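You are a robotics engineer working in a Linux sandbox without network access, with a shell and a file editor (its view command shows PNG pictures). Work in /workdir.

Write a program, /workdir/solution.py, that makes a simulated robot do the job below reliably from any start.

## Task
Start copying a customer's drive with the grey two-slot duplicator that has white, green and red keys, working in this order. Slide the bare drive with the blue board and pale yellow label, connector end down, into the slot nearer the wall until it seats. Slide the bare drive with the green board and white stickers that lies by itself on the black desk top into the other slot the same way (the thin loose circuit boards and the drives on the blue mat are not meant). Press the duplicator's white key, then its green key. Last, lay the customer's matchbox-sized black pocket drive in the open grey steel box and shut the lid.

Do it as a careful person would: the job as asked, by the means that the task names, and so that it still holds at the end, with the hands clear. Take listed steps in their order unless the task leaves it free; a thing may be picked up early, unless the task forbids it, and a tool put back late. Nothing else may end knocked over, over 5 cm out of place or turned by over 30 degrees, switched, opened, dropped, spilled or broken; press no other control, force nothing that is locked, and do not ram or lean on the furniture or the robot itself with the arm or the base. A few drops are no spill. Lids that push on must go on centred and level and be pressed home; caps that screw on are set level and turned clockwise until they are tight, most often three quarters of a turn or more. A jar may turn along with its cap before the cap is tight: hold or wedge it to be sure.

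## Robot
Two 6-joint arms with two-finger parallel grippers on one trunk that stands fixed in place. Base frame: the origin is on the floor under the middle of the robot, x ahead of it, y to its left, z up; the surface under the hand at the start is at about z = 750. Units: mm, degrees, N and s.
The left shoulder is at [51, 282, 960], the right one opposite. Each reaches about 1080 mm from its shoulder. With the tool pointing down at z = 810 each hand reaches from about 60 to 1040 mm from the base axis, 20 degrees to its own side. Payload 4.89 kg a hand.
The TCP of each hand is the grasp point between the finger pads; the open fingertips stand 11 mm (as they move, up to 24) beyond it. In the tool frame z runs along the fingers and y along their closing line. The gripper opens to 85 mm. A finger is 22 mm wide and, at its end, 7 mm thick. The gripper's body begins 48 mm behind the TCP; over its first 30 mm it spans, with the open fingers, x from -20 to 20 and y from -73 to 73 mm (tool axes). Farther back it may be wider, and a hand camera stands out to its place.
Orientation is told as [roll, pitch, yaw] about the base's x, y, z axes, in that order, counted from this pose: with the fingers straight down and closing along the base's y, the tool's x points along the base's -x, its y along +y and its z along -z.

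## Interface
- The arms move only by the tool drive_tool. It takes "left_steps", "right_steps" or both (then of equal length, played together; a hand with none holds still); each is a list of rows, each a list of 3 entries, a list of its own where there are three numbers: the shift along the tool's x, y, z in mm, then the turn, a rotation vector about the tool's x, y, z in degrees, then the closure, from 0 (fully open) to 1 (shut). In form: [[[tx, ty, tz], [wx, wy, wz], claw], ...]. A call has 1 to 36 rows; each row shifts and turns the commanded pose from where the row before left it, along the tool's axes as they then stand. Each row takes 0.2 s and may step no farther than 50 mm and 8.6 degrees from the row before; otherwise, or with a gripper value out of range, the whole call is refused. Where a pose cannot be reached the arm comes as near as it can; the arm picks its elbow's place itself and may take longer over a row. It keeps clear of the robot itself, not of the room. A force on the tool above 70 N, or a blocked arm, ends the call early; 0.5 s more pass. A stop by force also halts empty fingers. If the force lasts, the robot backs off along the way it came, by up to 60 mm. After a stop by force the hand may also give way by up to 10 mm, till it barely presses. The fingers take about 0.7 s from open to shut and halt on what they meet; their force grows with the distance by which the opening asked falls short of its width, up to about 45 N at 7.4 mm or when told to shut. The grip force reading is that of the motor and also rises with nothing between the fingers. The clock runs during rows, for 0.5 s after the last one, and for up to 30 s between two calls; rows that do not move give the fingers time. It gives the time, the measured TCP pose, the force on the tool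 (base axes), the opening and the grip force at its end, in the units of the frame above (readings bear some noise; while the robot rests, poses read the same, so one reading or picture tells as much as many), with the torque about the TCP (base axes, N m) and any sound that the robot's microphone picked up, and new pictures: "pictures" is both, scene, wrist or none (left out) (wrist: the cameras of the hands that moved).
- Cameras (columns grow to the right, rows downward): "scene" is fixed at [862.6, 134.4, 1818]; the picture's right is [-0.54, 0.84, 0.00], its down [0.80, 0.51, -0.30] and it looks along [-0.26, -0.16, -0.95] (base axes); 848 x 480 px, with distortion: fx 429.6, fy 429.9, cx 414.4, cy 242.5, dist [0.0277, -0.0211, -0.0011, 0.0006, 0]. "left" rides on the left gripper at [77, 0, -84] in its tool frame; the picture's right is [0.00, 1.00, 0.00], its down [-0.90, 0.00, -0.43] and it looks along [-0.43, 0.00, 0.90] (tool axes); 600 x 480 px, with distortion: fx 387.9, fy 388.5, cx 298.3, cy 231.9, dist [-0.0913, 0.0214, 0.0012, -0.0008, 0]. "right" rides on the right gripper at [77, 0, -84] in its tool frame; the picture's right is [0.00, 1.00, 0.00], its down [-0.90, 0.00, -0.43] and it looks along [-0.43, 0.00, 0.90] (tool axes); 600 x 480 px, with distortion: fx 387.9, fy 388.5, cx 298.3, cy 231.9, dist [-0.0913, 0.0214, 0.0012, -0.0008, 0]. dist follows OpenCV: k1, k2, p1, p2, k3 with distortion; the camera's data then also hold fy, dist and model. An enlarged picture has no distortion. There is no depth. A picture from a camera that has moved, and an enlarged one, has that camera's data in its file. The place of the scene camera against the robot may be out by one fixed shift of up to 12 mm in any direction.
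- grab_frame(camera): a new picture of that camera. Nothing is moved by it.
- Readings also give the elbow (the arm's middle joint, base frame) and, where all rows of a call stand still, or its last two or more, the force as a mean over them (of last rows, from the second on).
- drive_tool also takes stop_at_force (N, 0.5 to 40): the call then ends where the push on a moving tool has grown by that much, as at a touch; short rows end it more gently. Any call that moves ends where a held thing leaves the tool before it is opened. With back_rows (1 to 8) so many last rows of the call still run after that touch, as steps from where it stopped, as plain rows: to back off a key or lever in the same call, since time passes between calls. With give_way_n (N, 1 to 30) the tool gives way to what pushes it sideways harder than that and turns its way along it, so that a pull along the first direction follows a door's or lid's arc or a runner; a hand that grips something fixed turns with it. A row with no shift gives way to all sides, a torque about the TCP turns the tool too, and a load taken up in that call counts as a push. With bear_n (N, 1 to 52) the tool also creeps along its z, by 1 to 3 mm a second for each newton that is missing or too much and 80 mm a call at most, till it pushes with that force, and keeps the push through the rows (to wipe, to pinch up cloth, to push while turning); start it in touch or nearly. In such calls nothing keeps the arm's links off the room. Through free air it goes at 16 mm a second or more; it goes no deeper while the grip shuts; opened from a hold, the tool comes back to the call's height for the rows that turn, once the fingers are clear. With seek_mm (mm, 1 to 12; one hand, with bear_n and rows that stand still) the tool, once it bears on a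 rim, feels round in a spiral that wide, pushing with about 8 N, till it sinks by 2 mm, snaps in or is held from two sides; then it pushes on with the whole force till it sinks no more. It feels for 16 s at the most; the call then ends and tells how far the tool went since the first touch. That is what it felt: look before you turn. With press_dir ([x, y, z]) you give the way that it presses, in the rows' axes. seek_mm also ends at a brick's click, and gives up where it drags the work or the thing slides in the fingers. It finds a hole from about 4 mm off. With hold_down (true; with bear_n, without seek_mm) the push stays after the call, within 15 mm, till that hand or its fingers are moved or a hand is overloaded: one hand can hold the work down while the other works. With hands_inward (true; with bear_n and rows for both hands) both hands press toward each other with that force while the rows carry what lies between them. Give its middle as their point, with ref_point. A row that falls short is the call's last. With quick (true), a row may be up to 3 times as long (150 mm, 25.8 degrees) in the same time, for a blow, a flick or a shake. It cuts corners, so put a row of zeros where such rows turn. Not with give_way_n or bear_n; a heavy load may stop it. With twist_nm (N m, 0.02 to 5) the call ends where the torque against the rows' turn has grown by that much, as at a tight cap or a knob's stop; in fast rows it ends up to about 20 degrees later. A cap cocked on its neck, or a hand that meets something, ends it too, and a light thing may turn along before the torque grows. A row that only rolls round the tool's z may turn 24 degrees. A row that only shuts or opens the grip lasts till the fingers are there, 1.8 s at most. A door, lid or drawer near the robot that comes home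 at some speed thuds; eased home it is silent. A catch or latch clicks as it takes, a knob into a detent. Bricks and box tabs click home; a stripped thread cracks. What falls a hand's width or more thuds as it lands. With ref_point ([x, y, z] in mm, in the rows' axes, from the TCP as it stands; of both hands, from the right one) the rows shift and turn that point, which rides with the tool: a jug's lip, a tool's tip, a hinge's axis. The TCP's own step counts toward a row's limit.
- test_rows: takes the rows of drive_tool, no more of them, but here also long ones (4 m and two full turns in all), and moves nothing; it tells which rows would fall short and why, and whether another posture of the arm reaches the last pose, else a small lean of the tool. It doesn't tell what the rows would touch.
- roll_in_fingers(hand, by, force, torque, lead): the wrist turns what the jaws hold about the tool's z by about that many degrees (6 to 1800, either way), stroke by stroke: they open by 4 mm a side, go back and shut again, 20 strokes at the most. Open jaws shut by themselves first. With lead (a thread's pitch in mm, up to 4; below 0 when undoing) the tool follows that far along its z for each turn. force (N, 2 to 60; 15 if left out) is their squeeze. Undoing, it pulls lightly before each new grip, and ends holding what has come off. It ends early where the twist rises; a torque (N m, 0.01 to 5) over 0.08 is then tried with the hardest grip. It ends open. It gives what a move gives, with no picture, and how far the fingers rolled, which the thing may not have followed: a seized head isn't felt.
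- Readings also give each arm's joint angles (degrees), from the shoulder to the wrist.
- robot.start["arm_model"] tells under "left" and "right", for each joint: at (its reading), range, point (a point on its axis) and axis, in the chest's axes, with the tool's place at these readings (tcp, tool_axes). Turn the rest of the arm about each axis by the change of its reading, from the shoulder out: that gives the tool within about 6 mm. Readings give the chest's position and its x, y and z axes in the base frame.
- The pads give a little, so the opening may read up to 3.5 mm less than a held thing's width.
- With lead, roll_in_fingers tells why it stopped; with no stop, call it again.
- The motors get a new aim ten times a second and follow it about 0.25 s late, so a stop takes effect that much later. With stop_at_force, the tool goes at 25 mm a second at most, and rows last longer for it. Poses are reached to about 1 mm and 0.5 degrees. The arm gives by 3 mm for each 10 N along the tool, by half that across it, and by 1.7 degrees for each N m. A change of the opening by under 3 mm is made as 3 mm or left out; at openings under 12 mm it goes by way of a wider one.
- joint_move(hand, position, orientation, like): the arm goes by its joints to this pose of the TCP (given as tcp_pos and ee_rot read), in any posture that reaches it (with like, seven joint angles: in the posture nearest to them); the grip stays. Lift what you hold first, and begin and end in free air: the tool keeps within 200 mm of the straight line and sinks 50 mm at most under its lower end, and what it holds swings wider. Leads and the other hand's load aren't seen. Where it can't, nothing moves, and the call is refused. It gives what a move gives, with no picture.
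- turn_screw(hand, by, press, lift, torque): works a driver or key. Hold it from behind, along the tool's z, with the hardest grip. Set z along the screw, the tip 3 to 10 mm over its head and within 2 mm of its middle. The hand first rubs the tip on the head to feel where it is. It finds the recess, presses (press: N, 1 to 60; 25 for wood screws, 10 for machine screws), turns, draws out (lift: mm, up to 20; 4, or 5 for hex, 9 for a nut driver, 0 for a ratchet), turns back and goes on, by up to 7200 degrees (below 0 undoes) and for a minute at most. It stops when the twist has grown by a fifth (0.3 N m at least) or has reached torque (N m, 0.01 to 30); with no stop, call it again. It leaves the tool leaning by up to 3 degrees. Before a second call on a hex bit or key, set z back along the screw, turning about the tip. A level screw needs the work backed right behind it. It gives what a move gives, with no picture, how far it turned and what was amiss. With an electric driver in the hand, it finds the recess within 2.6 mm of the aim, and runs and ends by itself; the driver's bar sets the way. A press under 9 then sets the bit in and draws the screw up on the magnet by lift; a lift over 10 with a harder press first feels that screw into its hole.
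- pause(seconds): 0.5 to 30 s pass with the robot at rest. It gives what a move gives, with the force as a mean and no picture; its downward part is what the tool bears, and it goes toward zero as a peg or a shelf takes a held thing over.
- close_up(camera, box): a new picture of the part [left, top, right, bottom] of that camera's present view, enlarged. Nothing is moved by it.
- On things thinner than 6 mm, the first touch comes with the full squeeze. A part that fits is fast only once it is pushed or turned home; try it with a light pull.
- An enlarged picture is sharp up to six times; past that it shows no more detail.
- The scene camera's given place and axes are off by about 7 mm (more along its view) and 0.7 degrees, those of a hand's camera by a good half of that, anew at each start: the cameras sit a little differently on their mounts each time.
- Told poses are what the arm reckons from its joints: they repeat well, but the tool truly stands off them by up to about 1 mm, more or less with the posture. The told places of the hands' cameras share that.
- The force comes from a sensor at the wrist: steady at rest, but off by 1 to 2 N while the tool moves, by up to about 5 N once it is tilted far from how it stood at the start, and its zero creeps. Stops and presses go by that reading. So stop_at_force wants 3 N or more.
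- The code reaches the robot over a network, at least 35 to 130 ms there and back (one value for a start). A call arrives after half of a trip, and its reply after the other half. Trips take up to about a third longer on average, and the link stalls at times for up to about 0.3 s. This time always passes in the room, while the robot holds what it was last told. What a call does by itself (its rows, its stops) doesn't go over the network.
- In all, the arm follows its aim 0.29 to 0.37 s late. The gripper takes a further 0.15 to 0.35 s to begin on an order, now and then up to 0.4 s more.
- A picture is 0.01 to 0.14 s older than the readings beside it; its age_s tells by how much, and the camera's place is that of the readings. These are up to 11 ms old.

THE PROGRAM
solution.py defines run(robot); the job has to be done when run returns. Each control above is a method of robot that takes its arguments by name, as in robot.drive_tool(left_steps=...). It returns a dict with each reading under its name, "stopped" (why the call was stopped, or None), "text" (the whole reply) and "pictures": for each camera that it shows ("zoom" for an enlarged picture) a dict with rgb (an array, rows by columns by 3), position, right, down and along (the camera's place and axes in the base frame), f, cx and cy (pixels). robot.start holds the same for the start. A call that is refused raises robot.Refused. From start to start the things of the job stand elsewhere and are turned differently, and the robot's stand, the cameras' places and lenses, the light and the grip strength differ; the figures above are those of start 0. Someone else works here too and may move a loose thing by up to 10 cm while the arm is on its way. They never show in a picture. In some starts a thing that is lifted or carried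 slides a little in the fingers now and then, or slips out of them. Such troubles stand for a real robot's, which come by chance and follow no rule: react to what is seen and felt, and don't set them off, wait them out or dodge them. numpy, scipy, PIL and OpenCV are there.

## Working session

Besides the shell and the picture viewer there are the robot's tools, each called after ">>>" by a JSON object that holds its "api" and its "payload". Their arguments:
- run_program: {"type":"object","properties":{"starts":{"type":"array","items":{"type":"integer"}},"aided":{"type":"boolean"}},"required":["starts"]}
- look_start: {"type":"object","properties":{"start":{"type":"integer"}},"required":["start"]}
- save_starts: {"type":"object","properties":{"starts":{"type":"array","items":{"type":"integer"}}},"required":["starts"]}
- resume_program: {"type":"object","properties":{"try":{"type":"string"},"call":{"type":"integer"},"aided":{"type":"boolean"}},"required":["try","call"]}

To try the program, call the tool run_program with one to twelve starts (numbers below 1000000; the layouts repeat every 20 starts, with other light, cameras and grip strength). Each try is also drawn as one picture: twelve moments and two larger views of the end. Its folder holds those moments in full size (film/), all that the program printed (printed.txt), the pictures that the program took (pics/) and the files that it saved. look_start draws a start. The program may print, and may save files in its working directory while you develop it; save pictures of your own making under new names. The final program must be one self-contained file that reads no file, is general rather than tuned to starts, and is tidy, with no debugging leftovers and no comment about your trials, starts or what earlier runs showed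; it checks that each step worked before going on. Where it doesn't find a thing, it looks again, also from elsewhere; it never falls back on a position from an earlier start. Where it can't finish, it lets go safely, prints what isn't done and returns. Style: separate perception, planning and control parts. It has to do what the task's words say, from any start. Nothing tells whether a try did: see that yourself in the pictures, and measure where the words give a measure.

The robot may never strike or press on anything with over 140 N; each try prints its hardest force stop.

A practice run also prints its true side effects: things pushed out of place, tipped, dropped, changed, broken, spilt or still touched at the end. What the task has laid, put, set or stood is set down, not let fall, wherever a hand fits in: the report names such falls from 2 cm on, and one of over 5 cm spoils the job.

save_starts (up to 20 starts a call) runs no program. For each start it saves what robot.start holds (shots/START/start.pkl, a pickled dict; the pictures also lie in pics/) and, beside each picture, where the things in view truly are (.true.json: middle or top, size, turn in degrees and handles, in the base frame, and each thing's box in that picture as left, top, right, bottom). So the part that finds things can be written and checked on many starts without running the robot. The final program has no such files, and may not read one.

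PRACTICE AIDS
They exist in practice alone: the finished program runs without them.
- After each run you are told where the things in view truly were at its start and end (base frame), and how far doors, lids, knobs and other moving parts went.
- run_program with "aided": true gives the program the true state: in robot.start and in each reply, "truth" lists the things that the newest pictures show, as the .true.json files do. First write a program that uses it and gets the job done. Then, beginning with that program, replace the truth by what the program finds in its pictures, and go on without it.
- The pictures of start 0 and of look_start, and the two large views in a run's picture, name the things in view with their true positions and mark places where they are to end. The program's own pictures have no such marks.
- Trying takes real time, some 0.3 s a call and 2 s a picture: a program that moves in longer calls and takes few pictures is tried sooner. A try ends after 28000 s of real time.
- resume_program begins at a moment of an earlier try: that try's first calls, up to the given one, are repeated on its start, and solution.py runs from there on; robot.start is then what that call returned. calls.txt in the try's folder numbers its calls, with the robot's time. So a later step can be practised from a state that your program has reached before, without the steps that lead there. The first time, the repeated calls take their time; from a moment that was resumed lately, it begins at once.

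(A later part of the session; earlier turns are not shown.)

View /workdir/runs/018_start110/film.png

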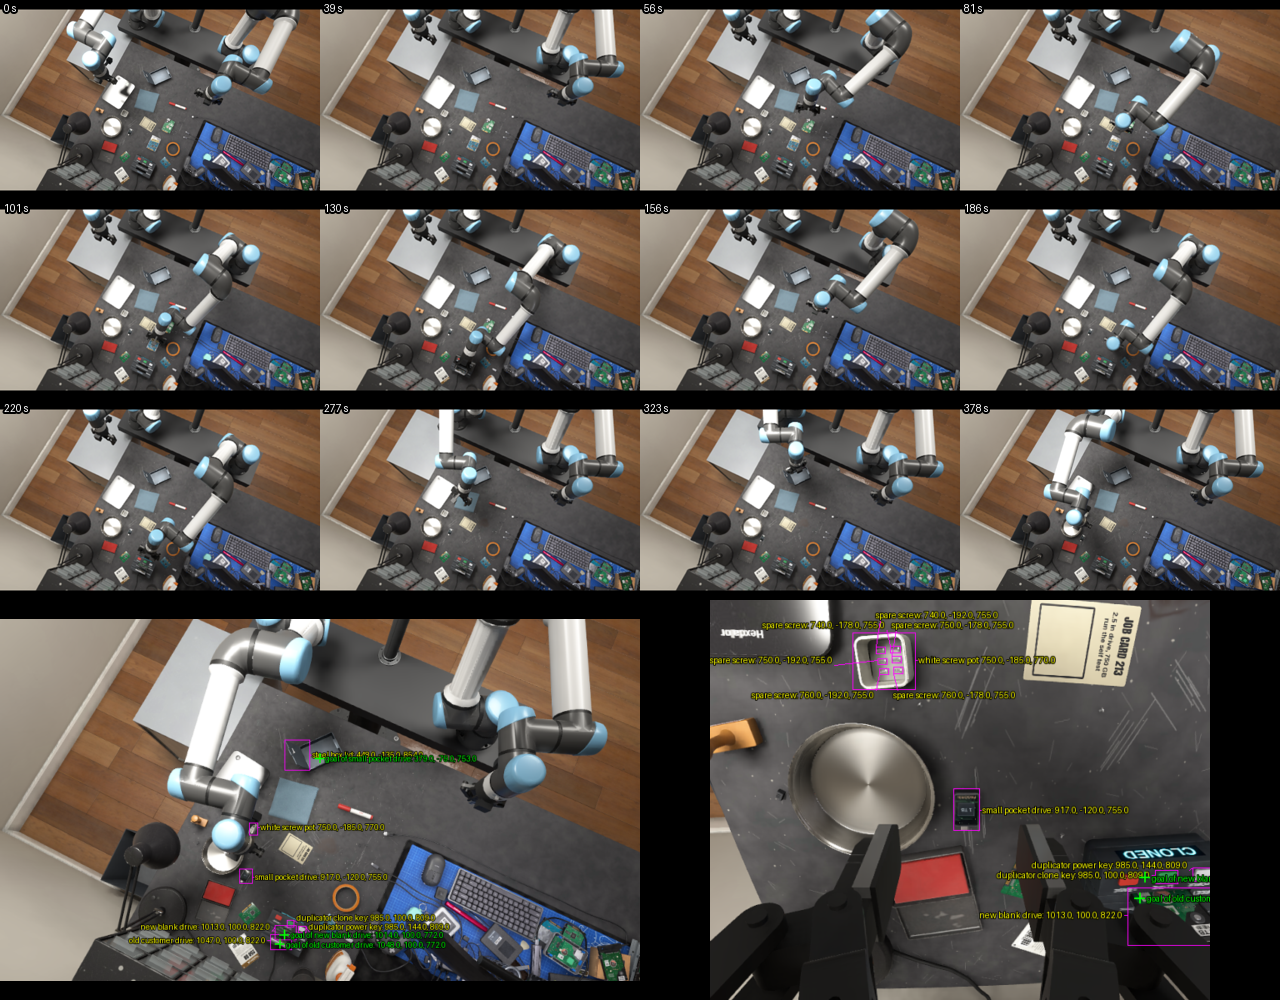

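```bash
cd /workdir; ls; wc -l src/*; cat src/a_head.py src/b_cam.py src/c_shape.py
```

```text
build.sh
dev
pics
runs
shots
solution.py
src
src_v1
start0
tab.py
   65 src/a_head.py
  101 src/b_cam.py
  254 src/c_shape.py
   79 src/d_see.py
  198 src/e_plan.py
  183 src/f_hand.py
  365 src/g_job.py
   68 src/z_dev.py
 1313 total
"""Load and start a drive duplicator, then put a pocket drive away in a steel box.

Lengths are in mm, angles in degrees and forces in N. A pose is a 4x4 matrix in the base frame.
"""
import itertools
from collections import namedtuple
from contextlib import suppress

import cv2
import numpy as np
from scipy.optimize import least_squares
from scipy.spatial.transform import Rotation

DESK = 750.0


# ======================================================================================
# Geometry
# ======================================================================================

def shift(x=0.0, y=0.0, z=0.0):
    pose = np.eye(4)
    pose[:3, 3] = x, y, z
    return pose


def turn(x=0.0, y=0.0, z=0.0):
    """The pose turned by this rotation vector."""
    pose = np.eye(4)
    pose[:3, :3] = Rotation.from_rotvec([x, y, z], degrees=True).as_matrix()
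    return pose


def nudge(step):
    """The pose of a step: three shifts, then a rotation vector."""
    return shift(*step[:3]) @ turn(*step[3:])


def step_between(start, end):
    """The step, in the axes of start, that leads from start to end."""
    change = np.linalg.inv(start) @ end
    return np.r_[change[:3, 3], Rotation.from_matrix(change[:3, :3]).as_rotvec(degrees=True)]


def apart(first, second):
    """Distance and angle between two poses."""
    step = step_between(first, second)
    return np.linalg.norm(step[:3]), np.linalg.norm(step[3:])


def carry(pose, points):
    """Points given in the pose's own frame, in the frame that the pose is given in."""
    return np.asarray(points, float) @ pose[:3, :3].T + pose[:3, 3]


def level(position, yaw):
    return shift(*position) @ turn(z=yaw)


def yaw_of(pose):
    return np.degrees(np.arctan2(pose[1, 0], pose[0, 0]))


def unit(vectors):
    return vectors / np.maximum(np.linalg.norm(vectors, axis=-1, keepdims=True), 1e-9)


# ======================================================================================
# Perception
# ======================================================================================

class View:
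    """A picture with its camera. The mount is a step that corrects the camera's told place."""

    def __init__(self, picture, mount=np.zeros(6)):
        self.rgb = picture["rgb"]
        self.lab = cv2.cvtColor(self.rgb.astype(np.float32) / 255, cv2.COLOR_RGB2Lab)
        self.told = shift(*picture["position"])
        axes = np.c_[picture["right"], picture["down"], picture["along"]]
        self.told[:3, :3] = Rotation.from_matrix(axes).as_matrix()
        self.pose = self.told @ nudge(mount)
        self.focal = np.array([picture["f"], picture.get("fy", picture["f"])])
        self.middle = np.array([picture["cx"], picture["cy"]])
        self.distortion = np.array(picture.get("dist", np.zeros(5)), float)
        self.clear = np.zeros(self.rgb.shape[:2], np.uint8)
        self.clear[2:-2, 2:-2] = 1

    def project(self, points):
        """Pixels of points; those behind or far beside the camera come out off the picture."""
        local = (points - self.pose[:3, 3]) @ self.pose[:3, :3]
        depth = np.maximum(local[..., 2], 1e-3)
        x, y = np.clip(local[..., 0] / depth, -1.5, 1.5), np.clip(local[..., 1] / depth, -1.5, 1.5)
        k1, k2, p1, p2, k3 = self.distortion
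        r2 = x * x + y * y
        radial = 1 + r2 * (k1 + r2 * (k2 + r2 * k3))
        bent = np.stack([x * radial + 2 * p1 * x * y + p2 * (r2 + 2 * x * x),
                         y * radial + 2 * p2 * x * y + p1 * (r2 + 2 * y * y)], -1)
        return bent * self.focal + self.middle

    def rays(self, pixels):
        """Unit directions of pixels in the camera's own axes."""
        matrix = np.diag([*self.focal, 1.0])
        matrix[:2, 2] = self.middle
        flat = cv2.undistortPoints(np.float64(pixels).reshape(-1, 1, 2), matrix, self.distortion)
        return unit(np.c_[flat.reshape(-1, 2), np.ones(len(flat))])

    def scale(self, point):
        """Pixels per mm at a point."""
        return self.focal[0] / max((point - self.pose[:3, 3]) @ self.pose[:3, 2], 1.0)

    def hide(self, corners):
        """Leave out of account what lies behind the body with these corners."""
        cv2.fillConvexPoly(self.clear, cv2.convexHull(np.int32(self.project(corners))), 0)

    def shows(self, pixels):
        return cv2.remap(self.clear, pixels.astype(np.float32), None, cv2.INTER_NEAREST) > 0

    def colours(self, pixels):
        """Lab colours at a two-dimensional array of pixels."""
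        return cv2.remap(self.lab, pixels.astype(np.float32), None, cv2.INTER_LINEAR,
                         borderMode=cv2.BORDER_REPLICATE)

    def flatten(self, pose, half, grain):
        """The pose's XY plane as seen from straight above; columns run along X, rows along Y."""
        return self.colours(self.project(carry(pose, lattice(half, grain))))


def lattice(half, grain):
    """The middles of square cells that cover a level rectangle with these half sizes."""
    counts = [2 * int(round(size / grain)) for size in half]
    x, y = np.meshgrid(*[(np.arange(count) - (count - 1) / 2) * grain for count in counts])
    return np.stack([x, y, 0 * x], -1)


def calibrate_mount(views):
    """The mount error of a hand camera that makes its rays to common features meet, or None."""
    sift = cv2.SIFT_create(contrastThreshold=0.015)
    features = [sift.detectAndCompute(cv2.cvtColor(view.rgb, cv2.COLOR_RGB2GRAY), None) for view in views]

    def misses(mount, first, second, rays, others):
        one, two = first.told @ nudge(mount), second.told @ nudge(mount)
        rays, others, base = rays @ one[:3, :3].T, others @ two[:3, :3].T, two[:3, 3] - one[:3, 3]
        across = np.cross(rays, others)
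        sine = np.maximum(np.linalg.norm(across, axis=1), 1e-6)
        reach = np.sum(np.cross(base, others) * across, axis=1) / sine ** 2
        return across @ base / sine, one[2, 3] + reach * rays[:, 2], sine

    pairs = []
    for i, j in itertools.combinations(range(len(views)), 2):
        found = cv2.BFMatcher().knnMatch(features[i][1], features[j][1], k=2)
        found = [best for best, second in found if best.distance < 0.7 * second.distance]
        if len(found) >= 8:
            rays = views[i].rays([features[i][0][match.queryIdx].pt for match in found])
            others = views[j].rays([features[j][0][match.trainIdx].pt for match in found])
            miss, height, sine = misses(np.zeros(6), views[i], views[j], rays, others)
            good = (np.abs(miss) < 20) & (np.abs(height - DESK - 20) < 70) & (sine > 0.1)
            if good.sum() >= 6:
                pairs.append((views[i], views[j], rays[good][:150], others[good][:150]))
    if len(pairs) < 4:
        return None

    def residuals(mount):
        return np.concatenate([misses(mount, *pair)[0] for pair in pairs] + [mount / [3, 3, 3, 0.3, 0.3, 0.3]])

    result = least_squares(residuals, np.zeros(6), loss="soft_l1", f_scale=0.3)
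    return result.x if np.median(np.abs(result.fun)) < 1.0 else None


def to_lab(rgb):
    return cv2.cvtColor(np.float32([[rgb]]) / 255, cv2.COLOR_RGB2Lab)[0, 0]


def oblong(x0, x1, y0, y1, z0=0.0, z1=None):
    """Corners, counterclockwise; the side at x0 lies at height z0, that at x1 at z1."""
    z1 = z0 if z1 is None else z1
    return [(x0, y0, z0), (x1, y0, z1), (x1, y1, z1), (x0, y1, z0)]


def disc(x, y, radius):
    return [(x + radius * np.cos(a), y + radius * np.sin(a), 0.0) for a in np.arange(12) * np.pi / 6]


def outline(*corners):
    return [(x, y, 0.0) for x, y in corners]


def block(x, y, z):
    """The corners of a block with these ranges."""
    return np.array(list(itertools.product(x, y, z)), float)


def edge_samples(corners, closed=True, spacing=2.5):
    """Points along the sides of a polygon, clear of its corners, and the sides' directions."""
    corners = np.array(corners, float)
    points, directions = [], []
    for start, end in list(zip(corners, np.roll(corners, -1, 0)))[:len(corners) - (not closed)]:
        count = max(1, int(np.linalg.norm(end - start) / spacing) - 1)
        points += [start + (end - start) * (i + 1) / (count + 1) for i in range(count)]
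        directions += [unit(end - start)] * count
    return np.array(points), np.array(directions)


# Points on edges, the edges' directions, and the change of colour from an edge's left to its right.
# A change of zero stands for any change.
Edges = namedtuple("Edges", "points directions contrasts")


def plain_edges(corners, closed=False, spacing=4.0):
    points, directions = edge_samples(corners, closed, spacing)
    return Edges(points, directions, np.zeros_like(points))


def moved_edges(pose, edges):
    return Edges(carry(pose, edges.points), edges.directions @ pose[:3, :3].T, edges.contrasts)


def joined_edges(*parts):
    return Edges(*map(np.concatenate, zip(*parts)))


class Shape:
    """The top face of a thing, painted as coloured patches round its middle.

    Patches have sharp edges, smudges (such as lettering) have none. For the search, grain is the size
    of a cell, and shading that is broader than detail is left out.
    """
    FINE = 0.25
    DESK_COLOUR = (75, 75, 77)

    def __init__(self, name, height, half, grain, detail, least_likeness, patches, smudges=(), more_edges=()):
        self.name, self.height, self.half = name, height, np.array(half)
        self.grain, self.detail, self.least_likeness = grain, detail, least_likeness
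        painted = self.paint(patches)
        self.edges = joined_edges(*[self.patch_edges(painted, corners) for _, corners in patches], *more_edges)
        painted = self.paint([*patches, *smudges])
        self.spots = lattice(half, grain)
        self.colours = cv2.resize(painted, self.spots.shape[1::-1], interpolation=cv2.INTER_AREA)

    def paint(self, patches):
        canvas = np.full(lattice(self.half, self.FINE).shape, to_lab(self.DESK_COLOUR), np.float32)
        for colour, corners in patches:
            cv2.fillPoly(canvas, [self.cells(np.array(corners))], to_lab(colour).tolist())
        return canvas

    def cells(self, points):
        return np.int32((points[:, :2] + self.half) / self.FINE)

    def patch_edges(self, painted, corners):
        points, directions = edge_samples(corners)
        rightward = 0.6 * np.cross(directions, [0, 0, 1])
        right, left = (painted[tuple(self.cells(points + side * rightward).T[::-1])] for side in (1, -1))
        change = np.linalg.norm(right - left, axis=1)
        contrasts = unit(right - left) * (change > 10)[:, None]
        return Edges(points[change > 4], directions[change > 4], contrasts[change > 4])

    def pattern(self, lab):
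        """A flattened picture, reduced to what tells this shape from others under any light."""
        smooth = cv2.GaussianBlur(lab, (0, 0), 0.8)
        relief = smooth[..., 0] - cv2.GaussianBlur(smooth[..., 0], (0, 0), self.detail / self.grain)
        knee = 0.6 * self.detail
        return np.dstack([knee * np.tanh(relief / knee), smooth[..., 1], smooth[..., 2]])


BLACK, DARK, WHITE, GOLD = (18, 18, 20), (62, 62, 64), (235, 236, 235), (200, 165, 85)
CONNECTOR = [(DARK, oblong(44.0, 49.8, -27.0, 19.1)),
             (GOLD, oblong(45.6, 49.8, -8.1, 16.1)), (GOLD, oblong(45.6, 49.8, -24.6, -12.0))]
CONNECTOR_PINS = [((150, 185, 185), oblong(39.6, 43.1, -8.1, 16.1)),
                  ((150, 185, 185), oblong(39.6, 43.1, -24.6, -12.0))]

# A drive's frame: on its board's face, X toward the connector.
OLD_DRIVE = Shape("blue drive", 9.5, (54, 40), 2.0, 25, 0.7, [
    ((185, 185, 190), oblong(-49.8, 49.8, -35, 35)),
    ((45, 130, 180), oblong(-16.2, 44.9, -33, 33)),
    *CONNECTOR,
    (DARK, oblong(12.1, 29.9, -6.9, 8.9)), (DARK, oblong(15.9, 26, 13.7, 30.5)),
    (DARK, oblong(-8.1, 1.9, 11.4, 21.1)),
    ((220, 205, 145), outline((-35, 25.6), (-26.4, -28), (-9.6, -25.4), (-18.1, 28.2)))], CONNECTOR_PINS)
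NEW_DRIVE = Shape("green drive", 9.5, (54, 40), 2.0, 25, 0.7, [
    ((60, 61, 62), oblong(-49.8, 49.8, -35, 35)),
    ((65, 155, 95), outline((45.9, -33), (45.9, 33), (-47.4, 33), (-47.4, 1.9), (-31.6, -2), (-17.6, -11.7),
                            (-16.4, -22.2), (-8.4, -27.2), (-6.4, -33))),
    *CONNECTOR,
    (WHITE, oblong(2.2, 21.4, 13.4, 26.6)), (WHITE, oblong(-21, -7.8, -2, 32.2)),
    (WHITE, oblong(-48.9, -34.8, -26.6, -6.5)), (WHITE, oblong(24.4, 29, -22.4, -17.9)),
    ((200, 180, 172), disc(7.7, 0, 11.4)), (WHITE, disc(-25.9, -19, 3.5))], CONNECTOR_PINS)
DRIVE_HALF_LENGTH = 50.0
DRIVE_CORNERS = block((-52, 52), (-37, 37), (-11, 1))

# The pocket drive's frame: on the middle of its body, X toward the plug.
POCKET_DRIVE = Shape("pocket drive", 10.0, (32, 19), 1.0, 8, 0.5, [
    ((115, 114, 115), oblong(-21.4, 21.4, -15, 15)),
    ((25, 28, 28), oblong(-19.2, 19.2, -12.9, 12.9)),
    ((68, 72, 78), oblong(-9, 8.2, -9.2, 9.8)),
    ((160, 155, 148), oblong(21.4, 27.6, -6, 2.6, -2))],
    [((115, 98, 80), oblong(-18, -14.2, -10, 11)), ((140, 144, 148), oblong(-2.2, 2, -6, 6.5)),
     ((50, 70, 58), oblong(-12, -9.5, -12.5, 12.5)), ((42, 60, 50), oblong(10.5, 12.5, -12.5, 8))])

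# The duplicator's frame: on the middle of its top, X from the keys toward the wall.
FAR_SLOT, NEAR_SLOT, SLOT_DEPTH = 28.0, -6.0, 36.0
KEY_X, KEY_TOP, WHITE_KEY, GREEN_KEY, RED_KEY = -35.0, 3.0, 44.0, 0.0, -44.0
LETTERING = (150, 152, 152)
DUPLICATOR = Shape("duplicator", 58.0, (56, 80), 2.0, 25, 0.7, [
    ((60, 63, 67), oblong(-52, 52, -75, 75)),
    *[(BLACK, oblong(x - 6.2, x + 6.2, -36.6, 36.6)) for x in (FAR_SLOT, NEAR_SLOT)],
    *[(colour, oblong(KEY_X - 7, KEY_X + 7, y - 11, y + 11, 0.5, 2.5))
      for colour, y in ((WHITE, WHITE_KEY), ((55, 170, 90), GREEN_KEY), ((230, 65, 50), RED_KEY))]],
    [*[(LETTERING, oblong(-21.5, -16.5, y - 12, y + 12)) for y in (WHITE_KEY, GREEN_KEY, RED_KEY)],
     *[(LETTERING, oblong(x - 2.5, x + 2.5, 39.5, 70.5)) for x in (FAR_SLOT, NEAR_SLOT)],
     ((110, 112, 114), oblong(9.5, 13.5, -45, 45)), ((115, 125, 135), oblong(40.5, 46.5, -20, 20))])

# The box's frame: in the middle of its rim, X toward the hinge. The lid's frame: on the hinge, X toward the tab.
BOX_FLOOR, HINGE_X, TAB_REACH, LID_OPEN = -27.5, 70.0, 150.0, 110.0
LID_EDGES = plain_edges(outline((1, 49), (139, 49), (139, 14.5), (TAB_REACH, 14.5),
                                (TAB_REACH, -14.5), (139, -14.5), (139, -49), (1, -49)))


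def lid_pose(angle):
    """The lid's frame in the box's."""
    return shift(HINGE_X, 0, 4.5) @ turn(z=180) @ turn(y=-angle)


BOX = Shape("steel box", 30.5, (76, 56), 1.5, 4, 0.45, [
    ((140, 145, 152), oblong(-70, 70, -50, 50)), ((60, 64, 70), oblong(-67.8, 67.8, -47.8, 47.8)),
    ((140, 145, 152), oblong(-68, -59, -20, 20, -2))], more_edges=[moved_edges(lid_pose(LID_OPEN), LID_EDGES)])
SHUT_BOX = Shape("shut box", 37.0, (86, 56), 2.0, 8, 0.7, [
    ((125, 135, 145), oblong(-69, 69, -49, 49)), ((130, 140, 150), oblong(-80, -69, -14.5, 14.5)),
    ((200, 200, 200), disc(-50, 0, 10.2))],
    [((120, 120, 120), disc(-50, 0, 5)), ((165, 170, 178), oblong(-27.5, -23, -35, 36)),
     ((185, 190, 195), oblong(4, 11, -35, 36))])


def edge_responses(view, edges, pose, reach):
    """Edge strength across each edge in view, pixel by pixel up to reach on either side."""
    points = carry(pose, edges.points)
    pixels = view.project(points)
    along = unit(view.project(carry(pose, edges.points + edges.directions)) - pixels)
    across = np.c_[-along[:, 1], along[:, 0]]
    shown = view.shows(pixels[:, None])[:, 0]
    places = pixels[:, None] + np.arange(-reach - 1, reach + 2)[None, :, None] * across[:, None]
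    spread = max(1.0, 0.7 * view.scale(pose[:3, 3]))
    profile = np.mean([view.colours(places + side * spread * along[:, None]) for side in (-1, 0, 1)], axis=0)
    change = profile[:, 2:] - profile[:, :-2]
    strength = np.where(edges.contrasts.any(axis=1)[:, None], np.einsum("ijk,ik->ij", change, edges.contrasts),
                        np.linalg.norm(change * [1, 0.5, 0.5], axis=2))
    return shown, pixels, across, strength


def edge_offsets(view, edges, pose, reach):
    """For each edge point the most likely edge within reach: its offset in pixels and a weight from 0 to 1."""
    shown, pixels, across, strength = edge_responses(view, edges, pose, reach + 1)
    before, middle, after = strength[:, :-2], strength[:, 1:-1], strength[:, 2:]
    offsets = np.arange(-reach, reach + 1)
    peaks = np.where((middle >= before) & (middle >= after), np.maximum(middle, 0), 0)
    best = np.argmax(np.sqrt(peaks) * np.exp(-0.5 * (offsets / reach) ** 2), axis=1)
    before, middle, after, peak = (values[np.arange(len(best)), best] for values in (before, middle, after, peaks))
    fraction = np.clip(0.5 * (after - before) / np.maximum(2 * middle - before - after, 1e-3), -0.5, 0.5)
    return shown, pixels, across, offsets[best] + fraction, shown * np.clip((peak - 1.5) / 3, 0, 1)


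# A fitted pose, the share of the edges in view that were found there, and the share that was in view.
Fit = namedtuple("Fit", "pose support shown")
ON_DESK, FROM_AFAR = (20, 20, 2, 0.3, 0.3, 10), (20, 20, 10, 0.5, 0.5, 10)


def fit(view, edges, guess, freedom, reach):
    """Draw a model onto the picture's edges. Freedom tells how far each part of a step may stray."""
    pose, scale = guess, view.scale(guess[:3, 3])
    tolerance = max(0.8, 0.5 * scale)
    for shrink in (1, 1, 0.7, 0.5, 0.35, 0.25):
        span = int(np.ceil(max(2 * tolerance, reach * shrink * scale)))
        shown, pixels, across, offsets, weights = edge_offsets(view, edges, pose, span)
        slopes = np.stack([np.sum((view.project(carry(pose @ nudge(0.1 * axis), edges.points)) - pixels) * across, 1)
                           for axis in np.eye(6)], 1) / 0.1
        stiffness = np.diag((3 * tolerance / np.asarray(freedom, float)) ** 2)
        strayed, step = step_between(guess, pose), np.zeros(6)
        for softness in (span / 2, span / 3, span / 4, span / 4):
            robust = weights / (1 + ((offsets - slopes @ step) / softness) ** 2) ** 2
            step = np.linalg.solve(slopes.T * robust @ slopes + stiffness,
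                                   slopes.T * robust @ offsets - stiffness @ strayed)
        pose = pose @ nudge(step)
    found = weights * (np.abs(offsets - slopes @ step) < tolerance)
    return Fit(pose, found.sum() / max(shown.sum(), 1), shown.mean())


def likeness(view, shape, pose):
    """How well the picture's pattern at this pose agrees with the shape's, from -1 to 1."""
    pixels = view.project(carry(pose, shape.spots))
    shown = view.shows(pixels)
    if shown.mean() < 0.15:
        return 0.0
    seen, meant = (shape.pattern(lab)[shown] for lab in (view.colours(pixels), shape.colours))
    return float(unit((seen - seen.mean(0)).ravel()) @ unit((meant - meant.mean(0)).ravel()))


def search(view, shape, middle, radius, count=6):
    """Level poses within radius of the middle where the picture looks most like the shape, best first."""
    plane = shift(middle[0], middle[1], DESK + shape.height)
    half = radius + np.linalg.norm(shape.half)
    flat = view.flatten(plane, (half, half), shape.grain / 2)
    size = len(flat) // 2
    flat = shape.pattern(cv2.resize(flat, (size, size), interpolation=cv2.INTER_AREA))
    template = shape.pattern(shape.colours)
    hits = []
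    for yaw in np.linspace(0, 360, int(2.2 * np.linalg.norm(shape.half) / shape.grain), endpoint=False):
        turned = cv2.warpAffine(flat, cv2.getRotationMatrix2D(((size - 1) / 2,) * 2, yaw, 1), (size, size))
        scores = np.nan_to_num(cv2.matchTemplate(turned, template, cv2.TM_CCOEFF_NORMED), posinf=0)
        peaks = (scores == cv2.dilate(scores, np.ones((9, 9)))) & (scores > 0.15) & (scores < 0.99)
        for row, column in np.argwhere(peaks):
            place = (np.array([column, row]) - (np.array(scores.shape[::-1]) - 1) / 2) * shape.grain
            if np.hypot(*place) < radius:
                hits.append((scores[row, column], yaw, place))
    poses = []
    for _, yaw, place in sorted(hits, key=lambda hit: -hit[0]):
        pose = plane @ turn(z=yaw) @ shift(*place)
        known = any(np.all(np.less(apart(pose, other), (12, 25))) for other in poses)
        if not known and view.shows(view.project(pose[None, None, :3, 3])).all():
            poses.append(pose)
        if len(poses) == count:
            break
    return poses
```

```bash
cd /workdir; cat src/d_see.py src/e_plan.py
```

```text
def lies_on_bare_desk(view, shape, pose):
    """Whether the ground round the shape is colourless, as the desk is and the blue mat is not."""
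    ring, _ = edge_samples(oblong(*(np.outer(shape.half + 12, [-1, 1]).ravel()), -shape.height))
    colours = view.colours(view.project(carry(pose, ring))[None])[0]
    return np.median(np.hypot(colours[:, 1], colours[:, 2])) < 20


def confirm(view, shape, guess, freedom=ON_DESK, expected=False):
    """The shape's pose close to the guess, with a score; the pose is None if the shape is not there.

    Less proof is asked where the shape is expected, since such views are close, slanted and partly hidden.
    """
    rough = fit(view, shape.edges, guess, freedom, reach=5.0)
    result = fit(view, shape.edges, rough.pose, freedom, reach=2.0)
    alike = likeness(view, shape, result.pose)
    sure = alike > shape.least_likeness * (0.7 if expected else 1) and result.support > 0.45 and result.shown > 0.25
    return (result.pose if sure else None), alike * result.support * result.shown


def locate(view, shape, middle, radius, freedom=ON_DESK):
    """The pose of the shape where it lies on the desk within radius of the middle, or None."""
    found = [confirm(view, shape, guess, freedom) for guess in search(view, shape, middle, radius)]
    found = [(score, pose) for pose, score in found if pose is not None and lies_on_bare_desk(view, shape, pose)]
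    if not found:
        return None
    pose = max(found, key=lambda entry: entry[0])[1]
    return level([*pose[:2, 3], DESK + shape.height], yaw_of(pose))


def locate_drive_near(view, shape, guesses):
    """The pose of a drive that is held or stands in a slot, starting from the most fitting guess, or None."""
    guess = max(guesses, key=lambda pose: likeness(view, shape, pose))
    return confirm(view, shape, guess, (6, 4, 5, 1.5, 6, 1.5), expected=True)[0]


def holds_pocket_drive(view, box):
    """Whether something with sharp contrasts, such as the pocket drive, lies on the box's plain floor."""
    lab = view.flatten(box @ shift(z=BOX_FLOOR + 5), (50, 32), 0.5)
    steepness = np.hypot(*np.gradient(cv2.GaussianBlur(lab[..., 0], (0, 0), 1.0)))
    return np.sum(steepness > 2.0) > 1000


def lid_angle(view, box):
    """How far the raised lid stands open, or None if it cannot be made out."""
    def strength(angle):
        shown, _, _, responses = edge_responses(view, LID_EDGES, box @ lid_pose(angle), 2)
        return np.sum(shown * np.minimum(responses.max(axis=1), 8))

    angle = max(np.arange(70, 120, 0.5), key=strength)
    result = fit(view, LID_EDGES, box @ lid_pose(angle), [2, 2, 2, 0.5, 1, 0.5], reach=2.0)
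    return angle if result.support > 0.4 and result.shown > 0.5 else None


def word_pattern(lit):
    """The lit part of a mask, brought to one size and blurred, for comparing words."""
    left, top, width, height = cv2.boundingRect(lit)
    word = cv2.resize(np.float32(lit[top:top + height, left:left + width]), (140, 24), interpolation=cv2.INTER_AREA)
    word = cv2.GaussianBlur(word, (0, 0), 2.0)
    return unit((word - word.mean()).ravel())


def read_display(view, duplicator):
    """The first word on the duplicator's display, or None if it is none of the known ones."""
    lab = view.flatten(duplicator @ shift(-52, 0, -20) @ turn(y=90) @ turn(z=-90), (50, 11), 0.25)
    glow = lab[..., 0] - lab[..., 1]
    lit = np.uint8(glow > max(40, 0.65 * np.percentile(glow, 98)))
    _, _, stats, _ = cv2.connectedComponentsWithStats(lit)
    letters = sorted((left, left + width, height) for left, _, width, height, _ in stats[1:] if height > 20)
    if not letters:
        return None
    ends = [end for (_, end, height), (start, _, _) in zip(letters, letters[1:]) if start - end > 0.3 * height]
    seen = word_pattern(lit[:, letters[0][0]:min([*ends, letters[-1][1]])].copy())
    scores = {word: seen @ word_pattern(cv2.putText(np.zeros((90, 400), np.uint8), word, (10, 70),
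                                                    cv2.FONT_HERSHEY_SIMPLEX, 2, 1, 7))
              for word in ("STANDBY", "READY", "CLONING", "CLONED")}
    word = max(scores, key=scores.get)
    return word if scores[word] > 0.4 else None


# ======================================================================================
# Planning
# ======================================================================================

FULL_GAP, FINGER_HALF_WIDTH = 85.3, 11.0
CAMERA_PLACE, CAMERA_AXIS = np.array([77.0, 0.0, -84.0]), np.array([-0.43, 0.0, 0.903])
TRAVEL_HEIGHT = 1000.0
POINTING_DOWN = turn(y=180)
DRIVE_WIDTH, DRIVE_OPEN_GAP, DRIVE_GRIP_X, DRIVE_LIFT = 70.0, 81.0, -10.0, 25.0
POCKET_WIDTH, POCKET_OPEN_GAP, POCKET_LIFT = 30.0, 46.0, 46.0
LID_GAP, LID_OVERLAP = 36.0, 14.0

# Places on the desk (x, and y toward the hand's own side) with the yaw, tilt and roll to view them with.
CALIBRATION_LOOKS = ((600, 130, 0, 0, 0), (770, -20, 0, 0, 0), (820, 40, 0, 22, 0), (680, 0, -55, -12, 0),
                     (660, 100, 15, 22, 180), (790, 30, 15, 45, 180))


def tool_axes(yaw=0.0, tilt=0.0, roll=0.0):
    """Fingers that lean by tilt from straight down toward yaw. At roll 0 the camera trails, at 180 it leads."""
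    return turn(z=yaw) @ turn(y=-tilt) @ POINTING_DOWN @ turn(z=roll)


def fingertip(gap):
    """How far the fingertips stand beyond the TCP; they move on an arc as they close."""
    return np.sqrt(57.15 ** 2 - (gap / 2 - 4.9) ** 2) - 32.0


def finger_bodies(gap):
    """Corners of the two fingers and their links, in the tool's frame."""
    for side in (-1, 1):
        yield block((-13, 13), side * (gap / 2 + np.array([0, 11])), (-30, fingertip(gap) + 2))
        yield block((-21, 21), side * (gap / 2 + np.array([0, 35])), (-50, fingertip(gap) - 33))


def hand_balls(gap):
    """Balls (x, y, z, radius) that fill the fingers, the gripper, its camera and the wrist, in the tool's frame."""
    tip = fingertip(gap)
    fingers = [(x, side * (gap / 2 + 3.5), tip - back, 4.5) for x in (-7, 7) for side in (-1, 1) for back in (4, 18)]
    links = [(0, side * (gap / 2 + out), tip - back, radius)
             for side in (-1, 1) for out, back, radius in ((8, 45, 13), (12, 70, 20))]
    body = [(0, 0, -back, 45) for back in range(95, 260, 40)]
    return np.array([*fingers, *links, *body, (*CAMERA_PLACE - 12 * CAMERA_AXIS, 30)])


# A block that the hand has to stay clear of: the pose of its middle, and its half sizes.
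Obstacle = namedtuple("Obstacle", "pose half")


def duplicator_obstacles(duplicator, filled_slots):
    drives = [drive_in_slot(duplicator, slot, -SLOT_DEPTH) @ shift(z=-5) for slot in filled_slots]
    return [Obstacle(duplicator @ shift(z=-28), (52, 75, 31)), *[Obstacle(drive, (50, 35, 5)) for drive in drives]]


def box_obstacles(box):
    walls = [Obstacle(box @ shift(68 * side, 0, -14), (2, 50, 17)) for side in (-1, 1)]
    walls += [Obstacle(box @ shift(0, 48 * side, -14), (70, 2, 17)) for side in (-1, 1)]
    return [*walls, Obstacle(box @ shift(-64, 0, -1), (6, 20, 2)),
            Obstacle(box @ lid_pose(LID_OPEN) @ shift(TAB_REACH / 2), (TAB_REACH / 2, 50, 6))]


def clearance(tool, gap, obstacles):
    """The least distance between the hand and the obstacles."""
    balls = hand_balls(gap)
    beyond = [np.abs(carry(np.linalg.inv(pose) @ tool, balls[:, :3])) - half for pose, half in obstacles]
    return min([np.inf, *(np.min(np.linalg.norm(np.maximum(part, 0), axis=1) - balls[:, 3]) for part in beyond)])


def corner_on(point, tilt, gap, roll=0.0):
    """The tool pose that sets the lowest edge of the leaning fingertips on the origin of the level pose point."""
    return point @ tool_axes(0, tilt) @ shift(-FINGER_HALF_WIDTH * np.sign(tilt), 0, -fingertip(gap)) @ turn(z=roll)


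def viewpoint(target, axes, distance):
    """The tool pose from which the camera looks at the target over this distance."""
    return shift(*target) @ axes @ shift(*-(CAMERA_PLACE + distance * CAMERA_AXIS))


def overlook(target, axes):
    """The tool pose at travel height from which the camera looks at the target."""
    below = viewpoint(target, axes, 0)[2, 3]
    return viewpoint(target, axes, (below - TRAVEL_HEIGHT) / (axes[2, :3] @ CAMERA_AXIS))


def raised(pose, height):
    return shift(z=height) @ pose


def at_height(pose, height):
    return raised(pose, height - pose[2, 3])


def from_above(*poses):
    """The poses, led by a pose at travel height over the first."""
    return [at_height(poses[0], TRAVEL_HEIGHT), *poses]


def line(start, end, stride, angle, long_way=False):
    """Poses along the straight line to the end. The tool's axis swings over directly; it rolls either way round."""
    change = np.linalg.inv(start) @ end
    normal = np.cross([0, 0, 1], change[:3, 2])
    swing = unit(normal) * np.degrees(np.arctan2(np.linalg.norm(normal), change[2, 2]))
    roll = yaw_of(turn(*-swing) @ change)
    roll -= long_way * np.copysign(360, roll)
    count = max(np.linalg.norm(change[:3, 3]) / stride, np.linalg.norm([*swing, roll]) / angle, 1)
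    return [start @ shift(*part * change[:3, 3]) @ turn(*part * swing) @ turn(z=part * roll)
            for part in np.linspace(0, 1, int(np.ceil(count)) + 1)[1:]]


def course(start, goals, stride, angle, long_way=False):
    """The start and the poses that lead through the goals; only the first leg may roll the long way round."""
    poses = [start]
    for leg, goal in enumerate(goals):
        poses += line(poses[-1], goal, stride, angle, long_way and leg == 0)
    return poses


def drive_grasp(drive, gap, tilt, roll=180):
    """Fingertips on the desk on both sides of the drive, leaning by tilt toward its connector."""
    return corner_on(drive @ shift(DRIVE_GRIP_X, 0, -OLD_DRIVE.height), tilt, gap, roll)


def staging_place(duplicator):
    """The pose of a drive that lies before the duplicator, ready to be taken with leaning fingers."""
    return duplicator @ shift(-165, 0, OLD_DRIVE.height - DUPLICATOR.height)


def drive_swings(start, end, pitch):
    """Two series of drive poses, one each way round, that lead low over the desk from one lying pose to another.

    The connector end dips by pitch on the way.
    """
    short = (yaw_of(end) - yaw_of(start) + 180) % 360 - 180
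    for yaw in (short, short - np.copysign(360, short)):
        poses = [level(start[:3, 3] + part * (end - start)[:3, 3], yaw_of(start) + part * yaw) @ turn(y=part * pitch)
                 for part in np.linspace(0, 1, 7)]
        yield [raised(pose, DESK + DRIVE_LIFT - carry(pose, DRIVE_CORNERS)[:, 2].min()) for pose in poses]


def drive_in_slot(duplicator, slot, height):
    """The pose of a drive in line with a slot, board to the front, its connector at this height over the top."""
    return duplicator @ shift(slot - OLD_DRIVE.height / 2, 0, height + DRIVE_HALF_LENGTH) @ turn(y=90) @ turn(x=180)


def slipped_poses(drive):
    """Poses to which a held drive may have slid or pivoted between the finger pads."""
    pivot = shift(DRIVE_GRIP_X, 0, -OLD_DRIVE.height / 2)
    return [drive @ pivot @ turn(y=angle) @ np.linalg.inv(pivot) @ shift(along, 0, across)
            for angle in range(-24, 25, 6) for along in range(-16, 17, 4) for across in (-4, 0, 4)]


def key_touch(duplicator, key):
    return corner_on(duplicator @ shift(KEY_X, key, KEY_TOP), 48, 0)


def pocket_grasp(pocket, gap, roll):
    return corner_on(pocket @ shift(z=-POCKET_DRIVE.height), 0, gap, roll)


def pocket_in_box(box, roll):
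    """The tool pose that lays the held pocket drive on the middle of the box's floor."""
    return pocket_grasp(box @ shift(z=BOX_FLOOR + POCKET_DRIVE.height), POCKET_WIDTH, roll)


def low_approach(tool, box):
    """The tool pose, at the same height and on the way to the box, from which the hand has to climb over the lid."""
    lid = carry(box, (HINGE_X + 25, 0, 0))[:2]
    way = box[:2, 3] - tool[:2, 3]
    for part in np.linspace(0, 1, 50):
        place = tool[:2, 3] + part * way
        if min(np.linalg.norm(place - lid), np.linalg.norm(place - box[:2, 3])) < 190:
            break
    return shift(*part * way) @ tool


def box_lookouts(box):
    """Tool poses from which the camera sees the box with its lid past the fingers, from either side."""
    return [box @ shift(50, side * 31, 255) @ tool_axes(side * 90) for side in (1, -1)]


def lid_cage(box, angle, lean, roll):
    """The tool pose with the lid's tab loosely between the fingers while the lid stands at this angle.

    The rear finger pushes the lid over; from there on the lid rests on the front finger. The hand
    leans toward the box's front as the lid comes down, by lean in the end.
    """
    tilt = np.interp(angle, [0, 30, 80, LID_OPEN], [lean, lean, 8, -10])
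    aside = np.interp(angle, [60, 100], [LID_GAP / 2 - 1, 0])
    tab = (lid_pose(angle) @ shift(TAB_REACH))[:3, 3]
    return box @ shift(*tab) @ tool_axes(0, tilt) @ shift(-aside, 0, LID_OVERLAP - fingertip(LID_GAP)) @ turn(z=roll)


def lid_stroke(box, angle, lean, roll):
    """Tool poses along the lid's arc until it is nearly shut, out from under the tab, and away."""
    arc = [lid_cage(box, part, lean, roll) for part in (*np.linspace(angle, 8, 11), 1.5)]
    free = shift(*-13 * box[:3, 0]) @ arc[-1]
    return [*arc, free, free @ shift(z=-50)]
```

```bash
cd /workdir; cat src/f_hand.py
```

```text
# ======================================================================================
# Control
# ======================================================================================

class Setback(Exception):
    """Something did not go as planned; the step can be tried anew."""


class NoWay(Setback):
    """The hand lacks the reach or the room for what was planned."""


class Hand:
    """One arm with its gripper and camera."""
    ROWS_PER_CALL = 36

    def __init__(self, robot, side):
        self.robot, self.side = robot, side
        self.outward = 1 if side == "left" else -1
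        self.reading = robot.start
        self.closure = 1 - min(self.gap, FULL_GAP) / FULL_GAP
        self.mount = np.zeros(6)
        self.load_width = self.taken_at = self.lost_at = None

    @property
    def pose(self):
        pose = shift(*self.reading[f"{self.side}_tcp_pos"])
        pose[:3, :3] = Rotation.from_euler("xyz", self.reading[f"{self.side}_ee_rot"], degrees=True).as_matrix()
        return pose @ POINTING_DOWN

    @property
    def gap(self):
        return self.reading[f"{self.side}_finger_gap"]

    # Moving

    def steps(self, poses):
        steps = [step_between(start, end) for start, end in zip(poses, poses[1:])]
        return {f"{self.side}_steps": [[step[:3].tolist(), step[3:].tolist(), float(self.closure)] for step in steps]}

    def play(self, poses, **options):
        """Run through the poses. Tells whether the hand was stopped; raises if its load slips."""
        for first in range(0, len(poses) - 1, self.ROWS_PER_CALL):
            self.reading = self.robot.drive_tool(**self.steps(poses[first:first + self.ROWS_PER_CALL + 1]), **options)
            if self.load_width and abs(self.gap - self.load_width) > 5:
                self.load_width, self.lost_at = None, self.pose[:2, 3]
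                self.hold_still(4)
                self.load_width = self.gap if self.gap > 3 else None
                raise Setback("the load slipped in the fingers")
            if self.reading["stopped"]:
                return True
        return False

    def hold_still(self, rows, **options):
        self.play([self.pose] * (rows + 1), **options)

    def move(self, *goals, stride=40.0, long_way=False):
        """Go through free air; more slowly with a load."""
        stride, angle = (min(stride, 25.0), 6.0) if self.load_width else (stride, 8.0)
        if self.play(course(self.pose, goals, stride, angle, long_way)):
            raise Setback(f"the {self.side} arm was stopped: {self.reading['stopped']}")
        if apart(self.pose, goals[-1])[0] > 15:
            raise Setback(f"the {self.side} arm fell short of its goal")

    def feel(self, *goals, force, stride=5.0):
        """Go until the push on the tool has grown by force, and tell whether it did."""
        return self.play(course(self.pose, goals, stride, 2.0), stop_at_force=force)

    def reaches(self, goals, long_way=False):
        try:
            answer = self.robot.test_rows(**self.steps(course(self.pose, goals, 400.0, 60.0, long_way)))
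        except self.robot.Refused:
            return False
        return "every row is in reach" in answer

    def has_room(self, goals, obstacles, long_way=False):
        return all(clearance(pose, self.gap, obstacles) > 2
                   for pose in course(self.pose, goals, 25.0, 15.0, long_way)[1:])

    def set_out(self, plans, obstacles=()):
        """Go to the first pose of the first plan that has room and is in reach, and return that plan's index."""
        for index, goals in enumerate(plans):
            for long_way in (False, True):
                if self.has_room(goals, obstacles, long_way) and self.reaches(goals, long_way):
                    self.move(goals[0], long_way=long_way)
                    return index
        raise NoWay(f"the {self.side} hand has no way to its goal")

    def rise(self, height=TRAVEL_HEIGHT):
        """Go straight up; toward the robot as well if the arm is too stretched for that."""
        if self.pose[2, 3] < height - 5:
            above = at_height(self.pose, height)
            self.move(above if self.reaches([above]) else shift(x=-100) @ above)

    def park(self):
        self.rise()
        self.set_out([[shift(420, 420 * self.outward, 1120) @ tool_axes()]])

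    # Looking

    def look(self):
        self.hold_still(1, pictures="wrist")
        return self.view()

    def view(self):
        """The picture just taken, with the fingers left out."""
        view = View(self.reading["pictures"][self.side], self.mount)
        for body in finger_bodies(self.gap):
            view.hide(carry(self.pose, body))
        return view

    def calibrate(self):
        """Look at the desk from several sides to learn how the camera really sits on the hand."""
        views = []
        for back in (0, 70):
            for x, y, yaw, tilt, roll in CALIBRATION_LOOKS:
                post = overlook((x - back, y * self.outward, DESK), tool_axes(yaw * self.outward, tilt, roll))
                with suppress(NoWay):
                    self.set_out([[post]])
                    views.append(self.look())
            mount = calibrate_mount(views)
            if mount is not None:
                self.mount = mount
                return
        raise Setback(f"the {self.side} camera could not be calibrated")

    def survey(self, place):
        """A view of a place on the desk from travel height, from well this side of the desk's far edge."""
        self.rise()
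        tilt = np.interp(place[0], [350, 600, 800, 1050], [-15, 0, 0, 18])
        self.set_out([[overlook((*place, DESK), tool_axes(0, tilt + more))] for more in (0, 12, -12, 24)])
        return self.look()

    # Handling things

    def open_to(self, gap):
        self.load_width, self.closure = None, 1 - gap / FULL_GAP
        self.hold_still(3)

    def touch_down(self, goal, early=5.0):
        """Sink until the tool touches about at the goal, and tell how much higher that was."""
        if self.feel(raised(goal, early + 3), force=6):
            raise NoWay(f"something is in the way of the {self.side} hand")
        if not self.feel(raised(goal, -10), force=4, stride=1.0):
            raise Setback(f"the {self.side} hand did not touch where it should")
        return self.pose[2, 3] - goal[2, 3]

    def pick(self, open_grasp, shut_grasp, width):
        """Feel for the ground beside a thing with the open fingers, and grip it just above."""
        above = self.touch_down(open_grasp)
        if above > 4:
            raise NoWay("the fingers did not get down beside the thing")
        self.move(raised(shut_grasp, above + 3))
        self.move(raised(shut_grasp, above + 0.7))
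        self.taken_at, self.closure = self.pose, 1.0
        self.hold_still(5)
        if abs(self.gap - width) > 4:
            caught = self.gap
            self.let_go()
            raise Setback(f"the fingers closed to {caught:.0f} mm, not to {width:.0f}")
        self.load_width = self.gap

    def let_go(self):
        """Open just wide enough and draw back along the fingers."""
        self.open_to(min(self.gap + 14, FULL_GAP))
        self.move(self.pose @ shift(z=-45), stride=10.0)

    def put_back(self):
        """Set the load down where it was taken."""
        self.rise()
        self.set_out([from_above(self.taken_at), [raised(self.taken_at, 120), self.taken_at]])
        self.move(raised(self.taken_at, 120))
        self.feel(raised(self.taken_at, -5), force=4, stride=3.0)
        self.let_go()

    def drag(self, touch, way):
        """Set the shut fingertips lightly on a flat thing and slide it by way."""
        self.touch_down(touch, early=20.0)
        self.hold_still(6, bear_n=6)
        self.play(course(self.pose, [shift(*way) @ self.pose], 3.0, 2.0), bear_n=6)
        self.move(raised(self.pose, 30), stride=10.0)
```

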